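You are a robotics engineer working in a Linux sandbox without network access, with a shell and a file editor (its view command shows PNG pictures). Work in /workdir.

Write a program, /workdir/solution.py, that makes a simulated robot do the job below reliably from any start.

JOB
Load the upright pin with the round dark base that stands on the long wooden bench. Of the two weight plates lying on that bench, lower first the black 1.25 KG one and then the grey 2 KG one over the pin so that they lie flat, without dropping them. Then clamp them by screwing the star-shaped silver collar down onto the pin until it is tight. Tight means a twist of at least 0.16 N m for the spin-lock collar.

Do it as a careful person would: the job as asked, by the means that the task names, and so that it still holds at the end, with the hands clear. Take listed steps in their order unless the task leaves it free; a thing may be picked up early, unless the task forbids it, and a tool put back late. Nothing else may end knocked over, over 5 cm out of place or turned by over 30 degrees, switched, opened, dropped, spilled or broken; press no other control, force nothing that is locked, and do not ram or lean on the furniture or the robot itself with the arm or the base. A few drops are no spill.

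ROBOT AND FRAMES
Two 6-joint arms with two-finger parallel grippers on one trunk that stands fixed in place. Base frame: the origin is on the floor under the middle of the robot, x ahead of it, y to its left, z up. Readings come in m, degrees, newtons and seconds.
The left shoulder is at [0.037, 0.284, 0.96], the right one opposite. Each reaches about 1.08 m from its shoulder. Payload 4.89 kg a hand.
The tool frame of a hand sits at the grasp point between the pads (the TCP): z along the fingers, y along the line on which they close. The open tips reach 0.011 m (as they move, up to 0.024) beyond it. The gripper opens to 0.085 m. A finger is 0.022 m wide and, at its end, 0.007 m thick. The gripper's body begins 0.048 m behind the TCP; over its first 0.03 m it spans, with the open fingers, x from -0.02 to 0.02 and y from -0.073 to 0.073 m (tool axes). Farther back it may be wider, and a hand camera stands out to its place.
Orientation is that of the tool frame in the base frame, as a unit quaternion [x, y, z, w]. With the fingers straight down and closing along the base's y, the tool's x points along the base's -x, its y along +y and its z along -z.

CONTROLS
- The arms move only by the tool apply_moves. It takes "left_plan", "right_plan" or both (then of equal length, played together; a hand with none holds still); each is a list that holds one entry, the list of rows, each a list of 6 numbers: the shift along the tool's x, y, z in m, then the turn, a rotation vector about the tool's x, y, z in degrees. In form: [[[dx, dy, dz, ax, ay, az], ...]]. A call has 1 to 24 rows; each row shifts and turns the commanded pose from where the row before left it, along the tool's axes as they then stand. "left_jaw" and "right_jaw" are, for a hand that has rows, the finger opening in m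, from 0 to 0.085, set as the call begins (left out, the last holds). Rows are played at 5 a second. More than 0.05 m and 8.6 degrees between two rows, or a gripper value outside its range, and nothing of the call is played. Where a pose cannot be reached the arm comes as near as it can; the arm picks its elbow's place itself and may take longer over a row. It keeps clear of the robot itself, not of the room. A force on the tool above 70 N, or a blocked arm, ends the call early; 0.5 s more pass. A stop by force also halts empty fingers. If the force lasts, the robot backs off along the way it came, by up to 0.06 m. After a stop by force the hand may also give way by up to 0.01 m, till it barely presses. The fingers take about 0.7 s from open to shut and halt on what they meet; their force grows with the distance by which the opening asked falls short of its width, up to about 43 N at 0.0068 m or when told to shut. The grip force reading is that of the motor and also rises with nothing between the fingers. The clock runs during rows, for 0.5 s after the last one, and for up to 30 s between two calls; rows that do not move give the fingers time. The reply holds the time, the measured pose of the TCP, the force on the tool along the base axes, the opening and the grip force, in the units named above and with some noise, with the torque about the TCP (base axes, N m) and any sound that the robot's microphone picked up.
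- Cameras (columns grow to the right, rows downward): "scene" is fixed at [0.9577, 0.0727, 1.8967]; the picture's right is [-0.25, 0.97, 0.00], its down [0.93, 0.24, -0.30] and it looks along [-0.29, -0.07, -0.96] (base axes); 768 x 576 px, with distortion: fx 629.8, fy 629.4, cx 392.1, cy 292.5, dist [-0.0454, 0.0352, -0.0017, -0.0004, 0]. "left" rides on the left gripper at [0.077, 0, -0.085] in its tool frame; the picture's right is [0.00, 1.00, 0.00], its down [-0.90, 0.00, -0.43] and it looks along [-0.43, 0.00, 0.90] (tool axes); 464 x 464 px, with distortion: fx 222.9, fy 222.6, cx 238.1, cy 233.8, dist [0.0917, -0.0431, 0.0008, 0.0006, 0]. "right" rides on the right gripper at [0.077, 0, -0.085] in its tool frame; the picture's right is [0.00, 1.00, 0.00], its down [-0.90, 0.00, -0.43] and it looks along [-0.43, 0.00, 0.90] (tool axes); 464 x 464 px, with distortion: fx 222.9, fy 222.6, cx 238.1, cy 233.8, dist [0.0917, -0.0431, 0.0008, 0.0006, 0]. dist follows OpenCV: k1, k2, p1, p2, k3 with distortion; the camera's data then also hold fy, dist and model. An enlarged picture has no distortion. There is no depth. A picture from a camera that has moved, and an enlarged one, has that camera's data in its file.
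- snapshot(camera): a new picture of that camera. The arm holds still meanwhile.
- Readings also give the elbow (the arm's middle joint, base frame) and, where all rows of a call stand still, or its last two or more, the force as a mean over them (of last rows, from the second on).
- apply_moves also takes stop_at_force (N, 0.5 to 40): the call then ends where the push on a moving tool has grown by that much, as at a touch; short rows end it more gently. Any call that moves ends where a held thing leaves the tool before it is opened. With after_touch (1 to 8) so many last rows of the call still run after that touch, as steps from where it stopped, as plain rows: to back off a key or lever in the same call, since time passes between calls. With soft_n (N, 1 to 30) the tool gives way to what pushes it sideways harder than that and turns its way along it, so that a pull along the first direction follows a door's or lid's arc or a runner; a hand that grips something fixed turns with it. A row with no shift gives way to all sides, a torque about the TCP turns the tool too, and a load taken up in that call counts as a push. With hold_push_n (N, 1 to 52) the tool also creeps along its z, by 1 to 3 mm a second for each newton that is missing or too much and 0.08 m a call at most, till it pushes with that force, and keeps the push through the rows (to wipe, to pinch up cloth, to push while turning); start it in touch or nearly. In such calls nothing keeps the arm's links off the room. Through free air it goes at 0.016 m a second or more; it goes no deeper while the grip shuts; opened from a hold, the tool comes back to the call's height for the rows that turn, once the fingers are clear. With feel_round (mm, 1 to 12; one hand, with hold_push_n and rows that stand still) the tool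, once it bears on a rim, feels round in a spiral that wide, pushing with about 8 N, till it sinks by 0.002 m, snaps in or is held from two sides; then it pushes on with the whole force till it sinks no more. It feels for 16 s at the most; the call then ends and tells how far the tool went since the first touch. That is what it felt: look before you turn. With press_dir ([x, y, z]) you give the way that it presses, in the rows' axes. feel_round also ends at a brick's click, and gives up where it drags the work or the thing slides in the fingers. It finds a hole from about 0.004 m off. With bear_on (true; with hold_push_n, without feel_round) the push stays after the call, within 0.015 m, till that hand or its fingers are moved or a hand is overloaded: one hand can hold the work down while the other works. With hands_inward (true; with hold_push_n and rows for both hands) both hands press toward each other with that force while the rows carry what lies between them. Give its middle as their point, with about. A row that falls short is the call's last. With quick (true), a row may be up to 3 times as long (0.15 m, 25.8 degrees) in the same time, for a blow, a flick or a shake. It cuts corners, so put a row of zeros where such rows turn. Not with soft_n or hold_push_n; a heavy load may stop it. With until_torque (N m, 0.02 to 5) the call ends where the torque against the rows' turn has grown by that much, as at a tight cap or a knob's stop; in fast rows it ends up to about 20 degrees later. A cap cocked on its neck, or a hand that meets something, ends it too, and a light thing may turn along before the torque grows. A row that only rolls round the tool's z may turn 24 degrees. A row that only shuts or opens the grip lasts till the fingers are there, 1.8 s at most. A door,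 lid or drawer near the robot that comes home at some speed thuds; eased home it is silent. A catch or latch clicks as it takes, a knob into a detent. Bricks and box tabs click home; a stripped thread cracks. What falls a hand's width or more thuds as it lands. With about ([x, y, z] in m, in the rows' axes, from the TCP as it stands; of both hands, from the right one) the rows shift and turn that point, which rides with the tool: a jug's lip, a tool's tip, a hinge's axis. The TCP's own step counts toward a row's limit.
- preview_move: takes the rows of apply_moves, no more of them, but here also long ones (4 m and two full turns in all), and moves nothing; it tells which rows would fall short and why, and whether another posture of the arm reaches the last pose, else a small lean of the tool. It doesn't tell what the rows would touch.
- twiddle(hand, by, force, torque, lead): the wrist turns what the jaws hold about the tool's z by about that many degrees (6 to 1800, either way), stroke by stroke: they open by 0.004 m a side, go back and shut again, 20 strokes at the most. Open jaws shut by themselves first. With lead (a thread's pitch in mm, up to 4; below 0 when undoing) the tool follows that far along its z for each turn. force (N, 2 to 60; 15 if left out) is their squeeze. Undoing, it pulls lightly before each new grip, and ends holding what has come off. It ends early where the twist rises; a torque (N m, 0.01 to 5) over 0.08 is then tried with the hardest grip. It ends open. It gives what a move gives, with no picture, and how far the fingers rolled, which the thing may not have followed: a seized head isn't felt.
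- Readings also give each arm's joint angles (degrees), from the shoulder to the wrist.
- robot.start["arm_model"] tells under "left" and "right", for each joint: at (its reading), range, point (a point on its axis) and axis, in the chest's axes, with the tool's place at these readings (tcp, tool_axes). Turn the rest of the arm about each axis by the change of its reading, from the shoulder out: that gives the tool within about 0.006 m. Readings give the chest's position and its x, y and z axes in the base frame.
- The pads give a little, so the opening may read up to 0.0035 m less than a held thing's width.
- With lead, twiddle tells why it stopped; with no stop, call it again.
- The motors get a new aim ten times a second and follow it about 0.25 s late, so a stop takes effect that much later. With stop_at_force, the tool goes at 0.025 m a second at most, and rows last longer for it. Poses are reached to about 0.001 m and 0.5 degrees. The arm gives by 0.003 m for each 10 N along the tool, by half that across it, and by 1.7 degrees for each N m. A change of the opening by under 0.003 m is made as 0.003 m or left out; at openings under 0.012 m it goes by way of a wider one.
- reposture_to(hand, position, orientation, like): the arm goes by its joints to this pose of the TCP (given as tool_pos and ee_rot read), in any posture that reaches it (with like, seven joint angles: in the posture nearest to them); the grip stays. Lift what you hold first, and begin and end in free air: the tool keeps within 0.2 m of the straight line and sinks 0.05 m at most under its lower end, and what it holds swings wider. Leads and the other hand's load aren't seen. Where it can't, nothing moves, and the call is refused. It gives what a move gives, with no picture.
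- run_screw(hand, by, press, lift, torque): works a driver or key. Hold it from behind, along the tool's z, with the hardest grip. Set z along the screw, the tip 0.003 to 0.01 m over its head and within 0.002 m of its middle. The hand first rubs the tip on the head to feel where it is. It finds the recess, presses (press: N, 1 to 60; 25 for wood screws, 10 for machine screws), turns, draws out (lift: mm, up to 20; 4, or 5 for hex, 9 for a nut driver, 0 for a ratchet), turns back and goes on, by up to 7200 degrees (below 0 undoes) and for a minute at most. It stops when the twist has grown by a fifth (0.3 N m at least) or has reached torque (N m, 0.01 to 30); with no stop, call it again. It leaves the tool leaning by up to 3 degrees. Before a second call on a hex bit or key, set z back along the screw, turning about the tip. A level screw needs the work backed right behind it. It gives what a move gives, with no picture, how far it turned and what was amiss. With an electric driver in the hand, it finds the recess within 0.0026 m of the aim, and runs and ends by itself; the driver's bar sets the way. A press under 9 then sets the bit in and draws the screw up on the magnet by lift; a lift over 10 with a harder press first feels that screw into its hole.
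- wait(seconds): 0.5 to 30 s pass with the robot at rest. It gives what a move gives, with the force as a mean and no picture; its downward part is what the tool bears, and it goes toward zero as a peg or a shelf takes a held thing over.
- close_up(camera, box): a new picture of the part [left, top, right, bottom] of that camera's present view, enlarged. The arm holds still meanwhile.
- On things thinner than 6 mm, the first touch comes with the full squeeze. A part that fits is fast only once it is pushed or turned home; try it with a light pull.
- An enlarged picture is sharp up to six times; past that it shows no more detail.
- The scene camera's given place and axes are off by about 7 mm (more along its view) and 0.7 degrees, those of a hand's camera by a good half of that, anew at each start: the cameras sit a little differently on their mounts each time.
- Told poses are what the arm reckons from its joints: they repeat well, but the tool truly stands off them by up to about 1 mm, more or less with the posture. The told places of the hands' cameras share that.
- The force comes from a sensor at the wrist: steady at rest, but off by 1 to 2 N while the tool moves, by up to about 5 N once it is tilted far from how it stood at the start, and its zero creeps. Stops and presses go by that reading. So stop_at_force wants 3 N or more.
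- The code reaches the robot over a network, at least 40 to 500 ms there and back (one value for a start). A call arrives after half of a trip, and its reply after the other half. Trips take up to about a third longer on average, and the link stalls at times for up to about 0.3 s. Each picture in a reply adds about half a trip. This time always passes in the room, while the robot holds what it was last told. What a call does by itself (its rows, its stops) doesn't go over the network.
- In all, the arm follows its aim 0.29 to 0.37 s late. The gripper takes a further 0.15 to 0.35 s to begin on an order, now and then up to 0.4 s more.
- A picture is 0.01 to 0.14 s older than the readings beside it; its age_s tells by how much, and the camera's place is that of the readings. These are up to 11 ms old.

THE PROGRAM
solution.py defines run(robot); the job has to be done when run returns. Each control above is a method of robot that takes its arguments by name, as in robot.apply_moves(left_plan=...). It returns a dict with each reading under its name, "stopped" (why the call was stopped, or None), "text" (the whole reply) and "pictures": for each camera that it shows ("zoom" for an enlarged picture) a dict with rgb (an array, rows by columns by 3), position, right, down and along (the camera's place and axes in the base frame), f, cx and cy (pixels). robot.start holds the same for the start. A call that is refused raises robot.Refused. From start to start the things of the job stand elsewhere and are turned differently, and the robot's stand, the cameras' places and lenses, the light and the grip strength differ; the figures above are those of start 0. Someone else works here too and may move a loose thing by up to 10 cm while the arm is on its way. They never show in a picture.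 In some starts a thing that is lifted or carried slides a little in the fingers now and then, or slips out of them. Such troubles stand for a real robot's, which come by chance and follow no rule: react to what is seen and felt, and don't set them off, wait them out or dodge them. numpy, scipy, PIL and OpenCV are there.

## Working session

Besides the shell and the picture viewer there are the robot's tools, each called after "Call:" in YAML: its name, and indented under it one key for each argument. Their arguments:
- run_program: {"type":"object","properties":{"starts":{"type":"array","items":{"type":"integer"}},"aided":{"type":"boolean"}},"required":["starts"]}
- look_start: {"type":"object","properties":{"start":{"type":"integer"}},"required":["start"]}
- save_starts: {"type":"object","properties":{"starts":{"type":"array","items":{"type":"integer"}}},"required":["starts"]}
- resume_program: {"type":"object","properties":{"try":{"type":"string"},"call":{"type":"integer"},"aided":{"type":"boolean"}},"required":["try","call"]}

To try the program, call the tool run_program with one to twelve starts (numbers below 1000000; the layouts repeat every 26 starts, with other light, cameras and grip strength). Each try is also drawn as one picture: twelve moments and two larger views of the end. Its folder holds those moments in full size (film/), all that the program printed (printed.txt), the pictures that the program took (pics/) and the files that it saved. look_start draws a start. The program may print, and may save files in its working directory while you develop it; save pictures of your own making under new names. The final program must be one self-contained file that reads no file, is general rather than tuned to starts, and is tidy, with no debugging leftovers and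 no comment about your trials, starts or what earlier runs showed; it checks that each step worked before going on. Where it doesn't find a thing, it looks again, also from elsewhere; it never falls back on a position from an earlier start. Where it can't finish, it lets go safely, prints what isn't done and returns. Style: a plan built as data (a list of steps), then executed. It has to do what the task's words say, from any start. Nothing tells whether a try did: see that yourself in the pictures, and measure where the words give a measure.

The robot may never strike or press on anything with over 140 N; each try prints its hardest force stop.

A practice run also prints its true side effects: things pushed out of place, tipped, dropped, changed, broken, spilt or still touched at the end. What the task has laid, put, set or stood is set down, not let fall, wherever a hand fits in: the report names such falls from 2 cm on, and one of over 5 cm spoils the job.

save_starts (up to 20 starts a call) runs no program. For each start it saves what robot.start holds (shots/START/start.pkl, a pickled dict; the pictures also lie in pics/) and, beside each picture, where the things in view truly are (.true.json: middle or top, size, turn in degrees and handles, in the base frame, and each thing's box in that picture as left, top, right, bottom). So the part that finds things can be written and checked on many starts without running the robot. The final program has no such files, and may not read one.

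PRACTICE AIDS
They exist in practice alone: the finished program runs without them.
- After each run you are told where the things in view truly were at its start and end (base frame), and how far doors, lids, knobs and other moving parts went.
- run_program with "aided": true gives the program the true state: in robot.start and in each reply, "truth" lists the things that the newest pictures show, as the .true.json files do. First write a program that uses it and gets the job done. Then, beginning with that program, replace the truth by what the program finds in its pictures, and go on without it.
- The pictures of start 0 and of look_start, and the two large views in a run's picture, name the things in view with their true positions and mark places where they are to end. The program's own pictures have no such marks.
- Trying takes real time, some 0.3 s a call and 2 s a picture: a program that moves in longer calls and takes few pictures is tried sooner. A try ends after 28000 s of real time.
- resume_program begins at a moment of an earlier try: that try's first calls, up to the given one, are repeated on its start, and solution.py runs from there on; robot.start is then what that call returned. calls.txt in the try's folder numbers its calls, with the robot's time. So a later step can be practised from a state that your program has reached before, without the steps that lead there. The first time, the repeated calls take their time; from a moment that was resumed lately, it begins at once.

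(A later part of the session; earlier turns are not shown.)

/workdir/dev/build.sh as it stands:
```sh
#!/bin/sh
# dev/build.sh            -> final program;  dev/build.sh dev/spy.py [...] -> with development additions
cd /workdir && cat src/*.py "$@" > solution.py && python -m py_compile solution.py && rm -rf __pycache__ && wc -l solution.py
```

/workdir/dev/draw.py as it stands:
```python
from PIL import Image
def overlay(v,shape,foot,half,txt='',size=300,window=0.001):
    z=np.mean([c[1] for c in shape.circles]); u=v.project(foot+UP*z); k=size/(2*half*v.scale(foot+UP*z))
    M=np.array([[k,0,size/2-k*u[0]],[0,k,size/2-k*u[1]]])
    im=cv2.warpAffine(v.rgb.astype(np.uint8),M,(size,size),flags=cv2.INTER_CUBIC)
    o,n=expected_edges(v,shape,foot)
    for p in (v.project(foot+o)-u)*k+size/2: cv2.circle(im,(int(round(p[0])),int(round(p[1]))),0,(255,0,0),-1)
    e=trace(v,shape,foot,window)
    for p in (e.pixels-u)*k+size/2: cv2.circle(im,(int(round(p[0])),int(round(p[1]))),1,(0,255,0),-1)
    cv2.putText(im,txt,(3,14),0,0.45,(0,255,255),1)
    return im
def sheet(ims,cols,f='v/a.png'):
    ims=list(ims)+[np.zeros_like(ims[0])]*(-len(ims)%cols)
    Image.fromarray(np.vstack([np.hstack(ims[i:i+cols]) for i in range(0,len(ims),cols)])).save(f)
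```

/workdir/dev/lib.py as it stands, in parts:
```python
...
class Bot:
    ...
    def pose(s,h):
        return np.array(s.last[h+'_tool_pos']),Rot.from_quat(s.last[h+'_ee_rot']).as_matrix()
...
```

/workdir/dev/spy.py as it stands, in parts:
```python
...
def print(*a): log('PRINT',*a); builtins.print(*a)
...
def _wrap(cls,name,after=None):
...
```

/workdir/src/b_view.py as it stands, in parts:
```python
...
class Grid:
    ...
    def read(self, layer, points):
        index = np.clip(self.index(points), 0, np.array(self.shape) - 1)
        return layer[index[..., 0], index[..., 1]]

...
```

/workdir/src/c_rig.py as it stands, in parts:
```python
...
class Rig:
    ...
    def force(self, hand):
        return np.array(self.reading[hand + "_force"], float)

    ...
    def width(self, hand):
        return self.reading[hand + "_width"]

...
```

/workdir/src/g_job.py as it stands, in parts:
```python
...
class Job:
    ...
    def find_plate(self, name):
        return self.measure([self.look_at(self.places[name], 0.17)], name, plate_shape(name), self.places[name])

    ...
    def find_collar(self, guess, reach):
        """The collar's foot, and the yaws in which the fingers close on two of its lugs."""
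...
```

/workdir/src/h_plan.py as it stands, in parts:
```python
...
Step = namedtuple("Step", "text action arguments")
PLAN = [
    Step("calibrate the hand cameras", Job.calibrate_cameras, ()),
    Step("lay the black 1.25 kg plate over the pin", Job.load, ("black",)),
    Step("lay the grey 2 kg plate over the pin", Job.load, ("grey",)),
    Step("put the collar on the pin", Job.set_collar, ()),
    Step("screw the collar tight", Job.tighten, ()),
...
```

```bash
cd /workdir; ls -la runs/018_start*/ | head -80; cat dev/show.py dev/base.py dev/t_tip2.py; grep -v nudge runs/018_start18/log.txt | grep -v ' scr ' | cut -c1-260 | sed -n 1,140p
```

```text
runs/018_start14/:
total 28092
drwxr-xr-x  2 agent agent     4096 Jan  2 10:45 .
drwxr-xr-x 41 agent agent     4096 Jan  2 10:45 ..
-rw-r--r--  1 agent agent     5905 Jan  1  1970 calls.txt
-rw-r--r--  1 agent agent 27154103 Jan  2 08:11 data.pkl
-rw-r--r--  1 agent agent  1511740 Jan  1  1970 film.png
-rw-r--r--  1 agent agent    15660 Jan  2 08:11 log.txt
-rw-r--r--  1 agent agent       40 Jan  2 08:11 printed.txt
-rw-r--r--  1 agent agent    55492 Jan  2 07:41 solution.py

runs/018_start18/:
total 1712
drwxr-xr-x  2 agent agent    4096 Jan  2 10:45 .
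drwxr-xr-x 41 agent agent    4096 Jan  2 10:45 ..
-rw-r--r--  1 agent agent    7843 Jan  1  1970 calls.txt
-rw-r--r--  1 agent agent 1649798 Jan  1  1970 film.png
-rw-r--r--  1 agent agent   21835 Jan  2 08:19 log.txt
-rw-r--r--  1 agent agent     648 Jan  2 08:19 printed.txt
-rw-r--r--  1 agent agent   55492 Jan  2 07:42 solution.py

runs/018_start22/:
total 28148
drwxr-xr-x  2 agent agent     4096 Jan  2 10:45 .
drwxr-xr-x 41 agent agent     4096 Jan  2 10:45 ..
-rw-r--r--  1 agent agent     5852 Jan  1  1970 calls.txt
-rw-r--r--  1 agent agent 27154150 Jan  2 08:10 data.pkl
-rw-r--r--  1 agent agent  1569350 Jan  1  1970 film.png
-rw-r--r--  1 agent agent    15430 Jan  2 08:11 log.txt
-rw-r--r--  1 agent agent       40 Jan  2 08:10 printed.txt
-rw-r--r--  1 agent agent    55492 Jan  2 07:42 solution.py

runs/018_start3/:
total 32680
drwxr-xr-x  2 agent agent     4096 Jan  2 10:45 .
drwxr-xr-x 41 agent agent     4096 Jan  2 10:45 ..
-rw-r--r--  1 agent agent     6186 Jan  1  1970 calls.txt
-rw-r--r--  1 agent agent 31679764 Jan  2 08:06 data.pkl
-rw-r--r--  1 agent agent  1683767 Jan  1  1970 film.png
-rw-r--r--  1 agent agent    16153 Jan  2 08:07 log.txt
-rw-r--r--  1 agent agent      109 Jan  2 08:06 printed.txt
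-rw-r--r--  1 agent agent    55492 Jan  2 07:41 solution.py

runs/018_start4/:
total 31940
drwxr-xr-x  2 agent agent     4096 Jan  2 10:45 .
drwxr-xr-x 41 agent agent     4096 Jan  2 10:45 ..
-rw-r--r--  1 agent agent     6537 Jan  1  1970 calls.txt
-rw-r--r--  1 agent agent 31033238 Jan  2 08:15 data.pkl
-rw-r--r--  1 agent agent  1571392 Jan  1  1970 film.png
-rw-r--r--  1 agent agent    16917 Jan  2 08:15 log.txt
-rw-r--r--  1 agent agent       98 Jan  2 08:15 printed.txt
-rw-r--r--  1 agent agent    55492 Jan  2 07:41 solution.py

runs/018_start5/:
total 33828
drwxr-xr-x  2 agent agent     4096 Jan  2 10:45 .
drwxr-xr-x 41 agent agent     4096 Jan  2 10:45 ..
-rw-r--r--  1 agent agent     6473 Jan  1  1970 calls.txt
-rw-r--r--  1 agent agent 32972860 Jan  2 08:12 data.pkl
-rw-r--r--  1 agent agent  1563155 Jan  1  1970 film.png
-rw-r--r--  1 agent agent    16824 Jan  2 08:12 log.txt
-rw-r--r--  1 agent agent      109 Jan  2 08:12 printed.txt
-rw-r--r--  1 agent agent    55492 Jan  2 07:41 solution.py

runs/018_start6/:
total 28212
drwxr-xr-x  2 agent agent     4096 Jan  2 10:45 .
drwxr-xr-x 41 agent agent     4096 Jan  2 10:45 ..
-rw-r--r--  1 agent agent     5849 Jan  1  1970 calls.txt
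-rw-r--r--  1 agent agent 27154150 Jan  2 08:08 data.pkl
-rw-r--r--  1 agent agent  1636594 Jan  1  1970 film.png
-rw-r--r--  1 agent agent    15564 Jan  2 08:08 log.txt
-rw-r--r--  1 agent agent       40 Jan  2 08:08 printed.txt
-rw-r--r--  1 agent agent    55492 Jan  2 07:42 solution.py

runs/018_start8/:
total 28172
drwxr-xr-x  2 agent agent     4096 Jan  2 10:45 .
drwxr-xr-x 41 agent agent     4096 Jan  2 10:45 ..
import sys,pickle,numpy as np,cv2
from PIL import Image
D=pickle.load(open(sys.argv[1]+'/data.pkl','rb')); ns=[int(x) for x in sys.argv[3:]]; size=int(sys.argv[2])
ims=[]
for d in D:
    if d['n'] in ns:
        im=cv2.resize(np.asarray(d['pic']['rgb'],np.uint8),(size,size),interpolation=cv2.INTER_AREA); cv2.putText(im,'%d %s'%(d['n'],d['hand']),(3,14),0,0.5,(0,255,255),1); ims.append(im)
cols=max(1,min(len(ims),1600//size)); ims+=[np.zeros_like(ims[0])]*(-len(ims)%cols)
Image.fromarray(np.vstack([np.hstack(ims[i:i+cols]) for i in range(0,len(ims),cols)])).save('v/a.png')
import pickle,sys,time,glob,json
exec(''.join(open(f).read() for f in sorted(glob.glob('/workdir/src/*.py'))))
exec(open('/workdir/dev/draw.py').read())
np.set_printoptions(precision=2,suppress=True,linewidth=200)
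def runs(p): return sorted(glob.glob(p),key=lambda f:int(f.split('start')[1].split('/')[0]))
def true(d,name): return [at_height(t['centre'],0.78) for t in d['truth'] if t['name']==name]
exec(open('dev/base.py').read())
D=pickle.load(open('runs/014_start0/data.pkl','rb')); ims=[]
for d in D:
    if d['n']>205: print(d['n'],d['control'],[t for t in d['things'] if t[0] in('col','pin')]) if d['n']<440 else None
for a,d in zip(D,D[1:]):
    if d['ctx']=='find_pin' and a['ctx']=='find_pin' and d['n']==a['n']+1:
        v=View(d['pic']).corrected(d['err']); t=at_height([t for t in d['things'] if t[0]=='pin'][0][1],d['bench'])
        p,q=locate([v],TIP,t+[.001,.001,0],0.004)
        e=trace(v,TIP,p,0.0009); m=misfit(e,p)
        print(d['n'],v.scale(p),v.rgb.shape,q,len(m),np.round(m*1e3,2)[::4])
        ims.append(overlay(v,TIP,p,0.02,'%s q%.2f'%((p-t)[:2]*1e3,q),400))
sheet(ims,4)
   0    0.0 STEP calibrate the hand cameras
   3    4.2   identify 0 ok pin 0.94(0.863,0.050,-1.8) | P 1.00(0.854,0.341,-1.8) 1.00(0.838,-0.334,-1.2) | C 0.79(0.869,-0.073,0.0)
   3    4.2   take_stock 0 {'pin': [0.863, 0.05], 'black': [0.854, 0.341], 'grey': [0.838, -0.334], 'collar': [0.869, -0.073]} [('P', [0.855, 0.34, 0.79], -7.0, 0), ('pin', [0.863, 0.047, 0.819], 40.0, 0), ('P', [0.839, -0.331, 0.79], -121.0, 0)]
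  13   25.6   calibrate [-6.6 -1.  -1. ] [-0.05  0.21  0.16] [0.8625 0.0461 0.7804] pin[-0.5 -0.9]
  24   48.0   calibrate [ 1.5 -1.6  0.5] [-0.08  0.   -0.03] [0.8631 0.0464 0.7798] pin[ 0.1 -0.6]
  24   48.0 STEP lay the black 1.25 kg plate over the pin
  27   52.5   identify 0 ok pin 0.96(0.863,0.045,-1.8) | P 1.00(0.853,0.337,-1.8) 1.00(0.837,-0.332,-1.2) | C 0.80(0.869,-0.071,0.0)
  27   52.5   take_stock 0 {'pin': [0.863, 0.045], 'black': [0.853, 0.337], 'grey': [0.837, -0.332], 'collar': [0.869, -0.071]} [('P', [0.855, 0.34, 0.79], -7.0, 0), ('pin', [0.863, 0.047, 0.819], 40.0, 0), ('P', [0.839, -0.331, 0.79], -121.0, 0)]
  27   52.5   plan_route [0.8628 0.0451 0.7801] [0.77   0.24   0.7801] 95.0
  27   52.5 relocate black [0.77   0.24   0.7801]
  27   52.5 find_plate black
  29   57.5   locate r0.078 n1 [0.8554 0.3389 0.7801] m0.58 moved [2.2 2.3] err P[ 0.4 -1.1]
  29   57.5   best_grip left 0.0 0
  33   68.1   shut left black 0.068 [0.8552 0.3851 0.8002] [-0.8  0.   0.2]
  37   77.6   TEXT ["stopped in row 12 (left hand): the force on the tool changed by as much as was asked; the commanded pose now lies on the row's line, as far along as the tool got"]
  37   77.6   touch_down True 15.6 [0.7699 0.2865 0.7999] [ 0.1  0.3 -9.6] 0.068
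  38   80.7 lay_on_pin black 95.0
  38   80.7 find_pin
  41   85.7   locate r0.050 n1 [0.8632 0.0457 0.7801] m0.94 moved [0.4 0.6] err pin[ 0.2 -1.3]
  45   92.6   locate r0.078 n2 [0.7706 0.2408 0.7801] m1.35 moved [0.6 0.8] err P[-0.4 -1.2]
  69  137.0   locate r0.050 n2 [0.863  0.0463 0.7801] m1.21 moved [-0.2  0.6] err P[-0.   0.3] pin[-0.  -0.7]
  69  137.0 thread [0.863  0.0463 0.7801]
  74  146.6 set_down 0.7900799323777496
  82  161.1 release
  87  170.5 find_pin
  90  177.5   locate r0.078 n1 [0.8629 0.0451 0.7801] m0.61 moved [-0.3 -0.6] err P[-0.1 -0.9] pin[-0.1 -1.9]
  91  177.5   locate r0.012 n1 [0.8623 0.0462 0.7801] m1.00 moved [-0.6  1.1] err P[-0.7  0.2] pin[-0.7 -0.8]
  91  177.5 STEP lay the grey 2 kg plate over the pin
  94  181.5   identify 1 ok pin 1.00(0.863,0.044,-1.8) | P 1.00(0.837,-0.332,-1.2) 0.78(0.865,0.050,-1.7) | C 0.63(0.869,-0.075,0.0)
  94  181.5   take_stock 1 {'pin': [0.863, 0.044], 'grey': [0.837, -0.332], 'collar': [0.869, -0.075]} [('P', [0.863, 0.046, 0.8], -6.0, 0), ('pin', [0.863, 0.047, 0.819], 40.0, 0), ('P', [0.839, -0.331, 0.79], -121.0, 0)]
  94  181.5   plan_route [0.8627 0.044  0.7801] [ 0.785  -0.27    0.7801] 100.0
  94  181.5 relocate grey [ 0.785  -0.27    0.7801]
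  94  181.5 find_plate grey
  96  186.3   locate r0.076 n1 [ 0.8389 -0.3316  0.7801] m1.00 moved [2.  0.4] err P[-0.1 -0.6]
  96  186.3   best_grip right 0.0 0
 100  197.0   shut right grey 0.0672 [ 0.839  -0.2868  0.8009] [-0.6 -1.1  0.3]
 104  207.1   TEXT ["stopped in row 16 (right hand): the force on the tool changed by as much as was asked; the commanded pose now lies on the row's line, as far along as the tool got"]
 104  207.1   touch_down True 23.8 [ 0.7853 -0.2238  0.8004] [  0.1   0.4 -15.6] 0.0672
 105  209.7 lay_on_pin grey 100.0
 105  209.7 find_pin
 108  216.3   locate r0.078 n1 [0.8632 0.0452 0.7801] m0.60 moved [0.6 1.3] err P[ 0.2 -0.8] pin[ 0.2 -1.8]
 109  216.3   locate r0.012 n1 [0.8626 0.0464 0.7801] m0.99 moved [-0.6  1.2] err P[-0.4  0.4] pin[-0.4 -0.6]
 112  221.4   locate r0.076 n2 [ 0.7853 -0.2683  0.7801] m1.00 moved [0.3 1.7] err P[-0.7 -0.3]
 136  267.8   locate r0.078 n2 [0.8624 0.0451 0.7801] m0.83 moved [-0.8 -0.1] err P[-0.6 -0.9] pin[-0.6 -1.9] P[-0.6 -1.9]
 136  267.8 thread [0.8618 0.0462 0.7801]
 141  277.5 set_down 0.8100799323777497
 149  292.0 release
 154  301.5 find_pin
 157  308.1   locate r0.078 n1 [0.863  0.0446 0.7801] m0.54 moved [-0.2 -0.6] err P[ 0.  -1.4] pin[ 0.  -2.4] P[ 2.  -1.4]
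 157  308.1 PRINT lay the grey 2 kg plate over the pin: the pin is not where it was
 157  308.1 let_go
 162  317.6   identify 2 ok pin 0.94(0.861,0.045,-1.3) | P  | C 0.61(0.868,-0.082,0.0)
 162  317.6   take_stock 2 {'pin': [0.861, 0.045], 'collar': [0.868, -0.082]} [('P', [0.863, 0.046, 0.8], -6.0, 0), ('pin', [0.863, 0.047, 0.819], 40.0, 0), ('P', [0.861, 0.046, 0.82], -120.0, 0)]
 162  317.6 find_pin
 164  323.1   locate r0.078 n1 [0.8631 0.0447 0.7801] m0.53 moved [ 2.4 -0.5] err P[ 0.1 -1.3] pin[ 0.1 -2.3] P[ 2.1 -1.3]
 164  323.1 PRINT lay the grey 2 kg plate over the pin: the pin is not where it was
 164  323.1 let_go
 169  333.9   identify 2 ok pin 1.00(0.861,0.045,-1.2) | P  | C 0.60(0.871,-0.077,0.0)
 169  333.9   take_stock 2 {'pin': [0.861, 0.045], 'collar': [0.871, -0.077]} [('P', [0.863, 0.046, 0.8], -6.0, 0), ('pin', [0.863, 0.047, 0.819], 40.0, 0), ('P', [0.861, 0.046, 0.82], -120.0, 0), ('col', [0.87, -0.07, 0.791], -90.0, 0)]
 169  333.9 find_pin
 171  339.2   locate r0.078 n1 [0.8632 0.0448 0.7801] m0.53 moved [1.8 0.1] err P[ 0.2 -1.2] pin[ 0.2 -2.2] P[ 2.2 -1.2]
 171  339.2 PRINT lay the grey 2 kg plate over the pin: the pin is not where it was
 171  339.2 let_go
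 176  349.4   identify 2 ok pin 1.00(0.862,0.045,-1.2) | P  | C 0.62(0.869,-0.073,0.0)
 176  349.4   take_stock 2 {'pin': [0.862, 0.045], 'collar': [0.869, -0.073]} [('P', [0.863, 0.046, 0.8], -6.0, 0), ('pin', [0.863, 0.047, 0.819], 40.0, 0), ('P', [0.861, 0.046, 0.82], -120.0, 0)]
 176  349.4 find_pin
 178  354.3   locate r0.078 n1 [0.8632 0.0445 0.7801] m0.54 moved [ 1.6 -0.2] err P[ 0.2 -1.5] pin[ 0.2 -2.5] P[ 2.2 -1.5]
 178  354.3 PRINT lay the grey 2 kg plate over the pin: the pin is not where it was
 178  354.3 let_go
 183  363.8   identify 2 ok pin 0.93(0.861,0.045,-1.3) | P  | C 0.64(0.870,-0.080,0.0)
 183  363.8   take_stock 2 {'pin': [0.861, 0.045], 'collar': [0.87, -0.08]} [('P', [0.863, 0.046, 0.8], -6.0, 0), ('pin', [0.863, 0.047, 0.819], 40.0, 0), ('P', [0.861, 0.046, 0.82], -120.0, 0)]
 183  363.8 find_pin
 185  369.2   locate r0.078 n1 [0.8633 0.0447 0.7801] m0.54 moved [ 2.5 -0.6] err P[ 0.3 -1.3] pin[ 0.3 -2.3] P[ 2.3 -1.3]
 185  369.2 PRINT lay the grey 2 kg plate over the pin: the pin is not where it was
 185  369.2 let_go
 190  380.1   identify 2 ok pin 1.00(0.861,0.045,-1.2) | P  | C 0.64(0.870,-0.075,0.0)
 190  380.1   take_stock 2 {'pin': [0.861, 0.045], 'collar': [0.87, -0.075]} [('P', [0.863, 0.046, 0.8], -6.0, 0), ('pin', [0.863, 0.047, 0.819], 40.0, 0), ('P', [0.861, 0.046, 0.82], -120.0, 0), ('col', [0.87, -0.07, 0.791], -90.0, 0)]
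 190  380.1 find_pin
 192  385.4   locate r0.078 n1 [0.8632 0.0447 0.7801] m0.56 moved [1.9 0. ] err P[ 0.2 -1.3] pin[ 0.2 -2.3] P[ 2.2 -1.3]
 193  385.4   locate r0.012 n1 [0.8626 0.0462 0.7801] m0.99 moved [-0.6  1.5] err P[-0.4  0.2] pin[-0.4 -0.8] P[1.6 0.2]
 193  385.4 STEP put the collar on the pin
 196  389.4   identify 2 ok pin 1.00(0.861,0.045,-1.1) | P  | C 0.58(0.871,-0.073,0.0)
 196  389.4   take_stock 2 {'pin': [0.861, 0.045], 'collar': [0.871, -0.073]} [('P', [0.863, 0.046, 0.8], -6.0, 0), ('pin', [0.863, 0.047, 0.819], 40.0, 0), ('P', [0.861, 0.046, 0.82], -120.0, 0)]
 196  389.4 find_pin
 198  394.3   locate r0.078 n1 [0.8632 0.045  0.7801] m0.54 moved [2.1 0.3] err P[ 0.2 -1. ] pin[ 0.2 -2. ] P[ 2.2 -1. ]
 198  394.3 PRINT put the collar on the pin: the pin is not where it was
 198  394.3 let_go
 203  403.8   identify 2 ok pin 0.92(0.861,0.045,-1.3) | P  | C 0.59(0.868,-0.080,0.0)
 203  403.8   take_stock 2 {'pin': [0.861, 0.045], 'collar': [0.868, -0.08]} [('P', [0.863, 0.046, 0.8], -6.0, 0), ('pin', [0.863, 0.047, 0.819], 40.0, 0), ('P', [0.861, 0.046, 0.82], -120.0, 0)]
 203  403.8 find_pin
 205  409.3   locate r0.078 n1 [0.8631 0.0448 0.7801] m0.56 moved [2.3 0. ] err P[ 0.1 -1.2] pin[ 0.1 -2.2] P[ 2.1 -1.2]
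 206  409.3   locate r0.012 n1 [0.8623 0.0462 0.7801] m0.99 moved [-0.7  1.4] err P[-0.7  0.2] pin[-0.7 -0.8] P[1.3 0.2]
 206  409.3 find_collar [ 0.8678 -0.0802  0.7801] 0.02
 208  414.4   locate r0.013 n1 [ 0.8702 -0.0705  0.7801] m0.87 moved [2.5 9.7] err col[ 0.2 -0.5]
 208  414.4   best_grip right 119.46448474707847 8
 213  429.2   shut right collar 0.0619 [ 0.8708 -0.0716  0.8025] [-0.8  1.1  0. ]
 216  435.6   locate r0.013 n1 [0.8615 0.0456 0.8681] m0.46 moved [-0.8 -0.5] err P[-1.5 -0.4] pin[-1.5 -1.4] P[ 0.5 -0.4] col[-1.5 -0.4]
 220  454.9   TEXT ["stopped in row 20 (right hand): the force on the tool changed by as much as was asked; the commanded pose now lies on the row's line, as far along as the tool got"]
 220  454.9   touch_down True 3 [ 0.8705 -0.0725  0.8026] [-1.   0.6  1.6] 0.0619
 220  454.9 PRINT put the collar on the pin: the collar is not where it was
 220  454.9 let_go
 226  468.3   identify 2 ok pin 1.00(0.861,0.045,-1.2) | P  | C 0.63(0.870,-0.075,0.0)
 226  468.3   take_stock 2 {'pin': [0.861, 0.045], 'collar': [0.87, -0.075]} [('P', [0.863, 0.046, 0.8], -6.0, 0), ('pin', [0.863, 0.047, 0.819], 40.0, 0), ('P', [0.861, 0.046, 0.82], -120.0, 0), ('col', [0.87, -0.071, 0.791], -91.0, 0)]
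 226  468.3 find_pin
 228  473.6   locate r0.078 n1 [0.8631 0.045  0.7801] m0.53 moved [1.8 0.3] err P[ 0.1 -1. ] pin[ 0.1 -2. ] P[ 2.1 -1. ]
 228  473.6 PRINT put the collar on the pin: the pin is not where it was
 228  473.6 let_go
 233  484.0   identify 2 ok pin 1.00(0.862,0.045,-1.2) | P  | C 0.62(0.869,-0.075,0.0)
 233  484.0   take_stock 2 {'pin': [0.862, 0.045], 'collar': [0.869, -0.075]} [('P', [0.863, 0.046, 0.8], -6.0, 0), ('pin', [0.863, 0.047, 0.819], 40.0, 0), ('P', [0.861, 0.046, 0.82], -120.0, 0)]
 233  484.0 find_pin
 235  488.7   locate r0.078 n1 [0.8632 0.0448 0.7801] m0.53 moved [1.5 0.1] err P[ 0.2 -1.2] pin[ 0.2 -2.2] P[ 2.2 -1.2]
 235  488.7 PRINT put the collar on the pin: the pin is not where it was
 235  488.7 let_go
 240  498.2   identify 2 ok pin 0.93(0.861,0.045,-1.3) | P  | C 0.64(0.868,-0.080,0.0)
 240  498.2   take_stock 2 {'pin': [0.861, 0.045], 'collar': [0.868, -0.08]} [('P', [0.863, 0.046, 0.8], -6.0, 0), ('pin', [0.863, 0.047, 0.819], 40.0, 0), ('P', [0.861, 0.046, 0.82], -120.0, 0)]
 240  498.2 find_pin
 242  503.6   locate r0.078 n1 [0.8632 0.045  0.7801] m0.54 moved [ 2.7 -0.1] err P[ 0.2 -1. ] pin[ 0.2 -2. ] P[ 2.2 -1. ]
 242  503.6 PRINT put the collar on the pin: the pin is not where it was
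 242  503.6 let_go
 247  514.6   identify 2 ok pin 1.00(0.861,0.045,-1.2) | P  | C 0.65(0.870,-0.077,0.0)
 247  514.6   take_stock 2 {'pin': [0.861, 0.045], 'collar': [0.87, -0.077]} [('P', [0.863, 0.046, 0.8], -6.0, 0), ('pin', [0.863, 0.047, 0.819], 40.0, 0), ('P', [0.861, 0.046, 0.82], -120.0, 0), ('col', [0.87, -0.071, 0.791], -91.0, 0)]
 247  514.6 find_pin
 249  519.9   locate r0.078 n1 [0.8631 0.045  0.7801] m0.56 moved [1.8 0.1] err P[ 0.1 -1. ] pin[ 0.1 -2. ] P[ 2.1 -1. ]
 250  519.9   locate r0.012 n1 [0.8624 0.0464 0.7801] m0.99 moved [-0.7  1.4] err P[-0.6  0.4] pin[-0.6 -0.6] P[1.4 0.4]
 250  519.9 find_collar [ 0.8695 -0.0765  0.7801] 0.02
 252  525.2   locate r0.013 n1 [ 0.87   -0.0714  0.7801] m0.87 moved [0.5 5.1] err col[ 0.  -0.4]
 252  525.2   best_grip right 118.5687636247983 8
 256  538.5   shut right collar 0.0619 [ 0.8708 -0.0732  0.8021] [-0.3  0.6  0.9]
 260  546.4   locate r0.013 n1 [0.8635 0.0466 0.8681] m0.94 moved [1.1 0.2] err P[0.5 0.6] pin[ 0.5 -0.4] P[2.5 0.6] col[ 0.5 -0.4]
 260  546.4 slip_on right
 262  552.8   TEXT ["stopped in row 20 (right hand): the force on the tool changed by as much as was asked; the commanded pose now lies on the row's line, as far along as the tool got"]
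 262  552.8   touch_down True 4 [0.8606 0.046  0.8635] [0.2 1.3 1.5] 0.0619
 263  555.4 STEP screw the collar tight
 267  560.4   identify 2 ok pin 1.00(0.861,0.045,-1.1) | P  | C 
 267  560.4   take_stock 2 {'pin': [0.861, 0.045]} [('P', [0.862, 0.046, 0.8], -6.0, 0), ('pin', [0.863, 0.047, 0.819], 40.0, 0), ('P', [0.861, 0.046, 0.82], -120.0, 0), ('col', [0.863, 0.047, 0.852], 171.0, 0)]
 267  560.4 find_collar [0.8605 0.0445 0.8411] 0.02
 269  564.9   locate r0.013 n1 [0.8626 0.046  0.8411] m0.82 moved [2.1 1.5] err P[0.6 0. ] pin[-0.4 -1. ] P[1.6 0. ] col[-0.4 -1. ]
 269  564.9   best_grip left 381.83479287628063 0
 273  574.1   shut left collar 0.0619 [0.8628 0.0461 0.8633] [-0.4  0.3  0.4]
 277  583.9   best_grip left 21.571376276350072 0
```

```bash
cd /workdir; for r in runs/018_*; do echo $r; grep ' locate ' $r/log.txt | awk '{printf "%s:%s/%s ", $1, $4, $5; for(i=6;i<=NF;i++) if($i ~ /^m[0-9]/) printf "%s  ", $i} END{print ""}' | cut -c1-600; cat $r/printed.txt | head -3; done; cat dev/draw.py; ls shots | head -40; du -sh shots
```

```text
runs/018_start14
29:r0.078/n1 m1.00  41:r0.050/n1 m1.00  45:r0.078/n2 m1.86  67:r0.050/n2 m1.42  88:r0.078/n1 m1.00  89:r0.012/n1 m1.00  94:r0.076/n1 m0.99  106:r0.078/n1 m1.00  107:r0.012/n1 m1.00  110:r0.076/n2 m1.74  135:r0.078/n2 m1.10  156:r0.078/n1 m1.00  157:r0.012/n1 m1.00  162:r0.078/n1 m1.00  163:r0.012/n1 m1.00  165:r0.013/n1 m0.90  175:r0.013/n1 m0.91  184:r0.013/n1 m0.87  
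The collar is tight, at 0.30 N m.
Done.
runs/018_start18
29:r0.078/n1 m0.58  41:r0.050/n1 m0.94  45:r0.078/n2 m1.35  69:r0.050/n2 m1.21  90:r0.078/n1 m0.61  91:r0.012/n1 m1.00  96:r0.076/n1 m1.00  108:r0.078/n1 m0.60  109:r0.012/n1 m0.99  112:r0.076/n2 m1.00  136:r0.078/n2 m0.83  157:r0.078/n1 m0.54  164:r0.078/n1 m0.53  171:r0.078/n1 m0.53  178:r0.078/n1 m0.54  185:r0.078/n1 m0.54  192:r0.078/n1 m0.56  193:r0.012/n1 m0.99  198:r0.078/n1 m0.54  205:r0.078/n1 m0.56  206:r0.012/n1 m0.99  208:r0.013/n1 m0.87  216:r0.013/n1 m0.46  228:r0.078/n1 m0.53  235:r0.078/n1 m0.53  242:r0.078/n1 m0.54  249:r0.078/n1 m0.56  250:r0.012/n1 m0.99  252:r0.013/n1 m0.87
lay the grey 2 kg plate over the pin: the pin is not where it was
lay the grey 2 kg plate over the pin: the pin is not where it was
lay the grey 2 kg plate over the pin: the pin is not where it was
runs/018_start22
29:r0.078/n1 m1.00  41:r0.050/n1 m0.99  45:r0.078/n2 m1.93  69:r0.050/n2 m1.49  89:r0.078/n1 m1.00  90:r0.012/n1 m1.00  95:r0.076/n1 m0.90  107:r0.078/n1 m1.00  108:r0.012/n1 m1.00  111:r0.076/n2 m1.61  136:r0.078/n2 m1.28  157:r0.078/n1 m0.93  158:r0.012/n1 m1.00  163:r0.078/n1 m0.93  164:r0.012/n1 m1.00  166:r0.013/n1 m0.95  173:r0.013/n1 m0.94  182:r0.013/n1 m0.94  
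The collar is tight, at 0.31 N m.
Done.
runs/018_start3
45:r0.078/n1 m1.00  57:r0.050/n1 m1.00  61:r0.078/n2 m1.79  86:r0.050/n2 m1.53  107:r0.078/n1 m1.00  108:r0.012/n1 m1.00  113:r0.076/n1 m1.00  125:r0.078/n1 m1.00  126:r0.012/n1 m1.00  129:r0.076/n2 m1.62  154:r0.078/n2 m1.14  175:r0.078/n1 m0.99  176:r0.012/n1 m1.00  181:r0.078/n1 m0.99  182:r0.012/n1 m1.00  184:r0.013/n1 m0.98  192:r0.013/n1 m0.98  201:r0.013/n1 m0.92  
calibrate the hand cameras: the views of the pin's base do not agree
The collar is tight, at 0.26 N m.
Done.
runs/018_start4
29:r0.050/n1 m1.00  41:r0.050/n1 m0.96  44:r0.078/n2 m1.36  68:r0.050/n2 m1.36  89:r0.078/n1 m0.99  90:r0.012/n1 m1.00  95:r0.076/n1 m0.93  108:r0.078/n1 m1.00  109:r0.012/n1 m1.00  112:r0.076/n2 m1.60  136:r0.078/n2 m1.04  157:r0.078/n1 m0.86  158:r0.012/n1 m1.00  163:r0.078/n1 m0.82  164:r0.012/n1 m0.99  166:r0.013/n1 m0.85  175:r0.013/n1 m0.51  187:r0.078/n1 m0.83  188:r0.012/n1 m1.00  190:r0.013/n1 m0.83  199:r0.013/n1 m0.56  210:r0.013/n1 m0.83  
put the collar on the pin: the collar is not where it was
The collar is tight, at 0.29 N m.
Done.
runs/018_start5
48:r0.078/n1 m1.00  60:r0.050/n1 m1.00  64:r0.078/n2 m1.94  87:r0.050/n2 m1.61  108:r0.078/n1 m1.00  109:r0.012/n1 m1.00  114:r0.076/n1 m1.00  126:r0.078/n1 m1.00  127:r0.012/n1 m1.00  130:r0.076/n2 m1.58  156:r0.078/n2 m1.03  177:r0.078/n1 m1.00  178:r0.012/n1 m1.00  183:r0.078/n1 m1.00  184:r0.012/n1 m1.00  186:r0.013/n1 m0.94  193:r0.013/n1 m0.92  208:r0.013/n1 m0.89  
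calibrate the hand cameras: the views of the pin's base do not agree
The collar is tight, at 0.32 N m.
Done.
runs/018_start6
29:r0.078/n1 m1.00  41:r0.050/n1 m1.00  45:r0.078/n2 m1.78  68:r0.050/n2 m1.51  88:r0.078/n1 m0.99  89:r0.012/n1 m1.00  94:r0.076/n1 m0.96  107:r0.078/n1 m1.00  108:r0.012/n1 m1.00  111:r0.076/n2 m1.82  138:r0.078/n2 m1.26  158:r0.078/n1 m0.71  159:r0.012/n1 m1.00  164:r0.078/n1 m0.85  165:r0.012/n1 m1.00  167:r0.013/n1 m0.93  177:r0.013/n1 m0.90  186:r0.013/n1 m0.91  
The collar is tight, at 0.26 N m.
Done.
runs/018_start8
29:r0.078/n1 m1.00  41:r0.050/n1 m1.00  45:r0.078/n2 m1.74  66:r0.050/n2 m1.46  86:r0.078/n1 m1.00  87:r0.012/n1 m1.00  92:r0.076/n1 m1.00  104:r0.078/n1 m1.00  105:r0.012/n1 m1.00  108:r0.076/n2 m1.56  137:r0.078/n2 m1.28  159:r0.078/n1 m1.00  160:r0.012/n1 m1.00  165:r0.078/n1 m0.99  166:r0.012/n1 m1.00  168:r0.013/n1 m0.96  175:r0.013/n1 m0.94  184:r0.013/n1 m0.92  
The collar is tight, at 0.29 N m.
Done.
from PIL import Image
def overlay(v,shape,foot,half,txt='',size=300,window=0.001):
    z=np.mean([c[1] for c in shape.circles]); u=v.project(foot+UP*z); k=size/(2*half*v.scale(foot+UP*z))
    M=np.array([[k,0,size/2-k*u[0]],[0,k,size/2-k*u[1]]])
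    im=cv2.warpAffine(v.rgb.astype(np.uint8),M,(size,size),flags=cv2.INTER_CUBIC)
    o,n=expected_edges(v,shape,foot)
    for p in (v.project(foot+o)-u)*k+size/2: cv2.circle(im,(int(round(p[0])),int(round(p[1]))),0,(255,0,0),-1)
    e=trace(v,shape,foot,window)
    for p in (e.pixels-u)*k+size/2: cv2.circle(im,(int(round(p[0])),int(round(p[1]))),1,(0,255,0),-1)
    cv2.putText(im,txt,(3,14),0,0.45,(0,255,255),1)
    return im
def sheet(ims,cols,f='v/a.png'):
    ims=list(ims)+[np.zeros_like(ims[0])]*(-len(ims)%cols)
    Image.fromarray(np.vstack([np.hstack(ims[i:i+cols]) for i in range(0,len(ims),cols)])).save(f)
0
1
10
11
12
13
14
15
16
17
18
19
2
20
21
22
23
24
25
3
4
5
6
7
8
9
101M	shots
```

```bash
cd /workdir; python - <<'E'
import re
s=open('src/g_job.py').read()
s=re.sub(r"\n +log\('   scr'.*\n","\n",s)
open('src/g_job.py','w').write(s)
E
cat >> dev/spy.py <<'E'
_wrap(Job,'stroke',lambda j,r,h,g,f:(np.round(r,2),round(j.collar_height,4),j.rig.pose(h).at,j.rig.force(h),j.rig.width(h)))
E
cat > dev/look.py <<'E'


def _look(job):
    for f in (lambda: job.find_plate('black'), lambda: job.find_plate('grey'), job.find_pin, lambda: job.find_collar(job.places['collar'],0.02)):
        try: f()
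        except (Setback,KeyError) as e: print('FAIL',e)
PLAN[1:]=[Step('look',_look,())]
E
dev/build.sh dev/spy.py dev/look.py; tail -5 src/g_job.py
```

```text
1202 solution.py
            path = [grip.turned(foot, -angle - share * step).shifted(share * down) for share in np.linspace(0, 1, 5)]
            rig.play({hand: rows_of(path)}, rest=3)
            angle, self.collar_height = angle + step, self.collar_height - sink
            twist = (rig.moment(hand) - moment + np.cross(path[-1].at - foot, rig.force(hand) - force))[2]
        return angle, twist
```

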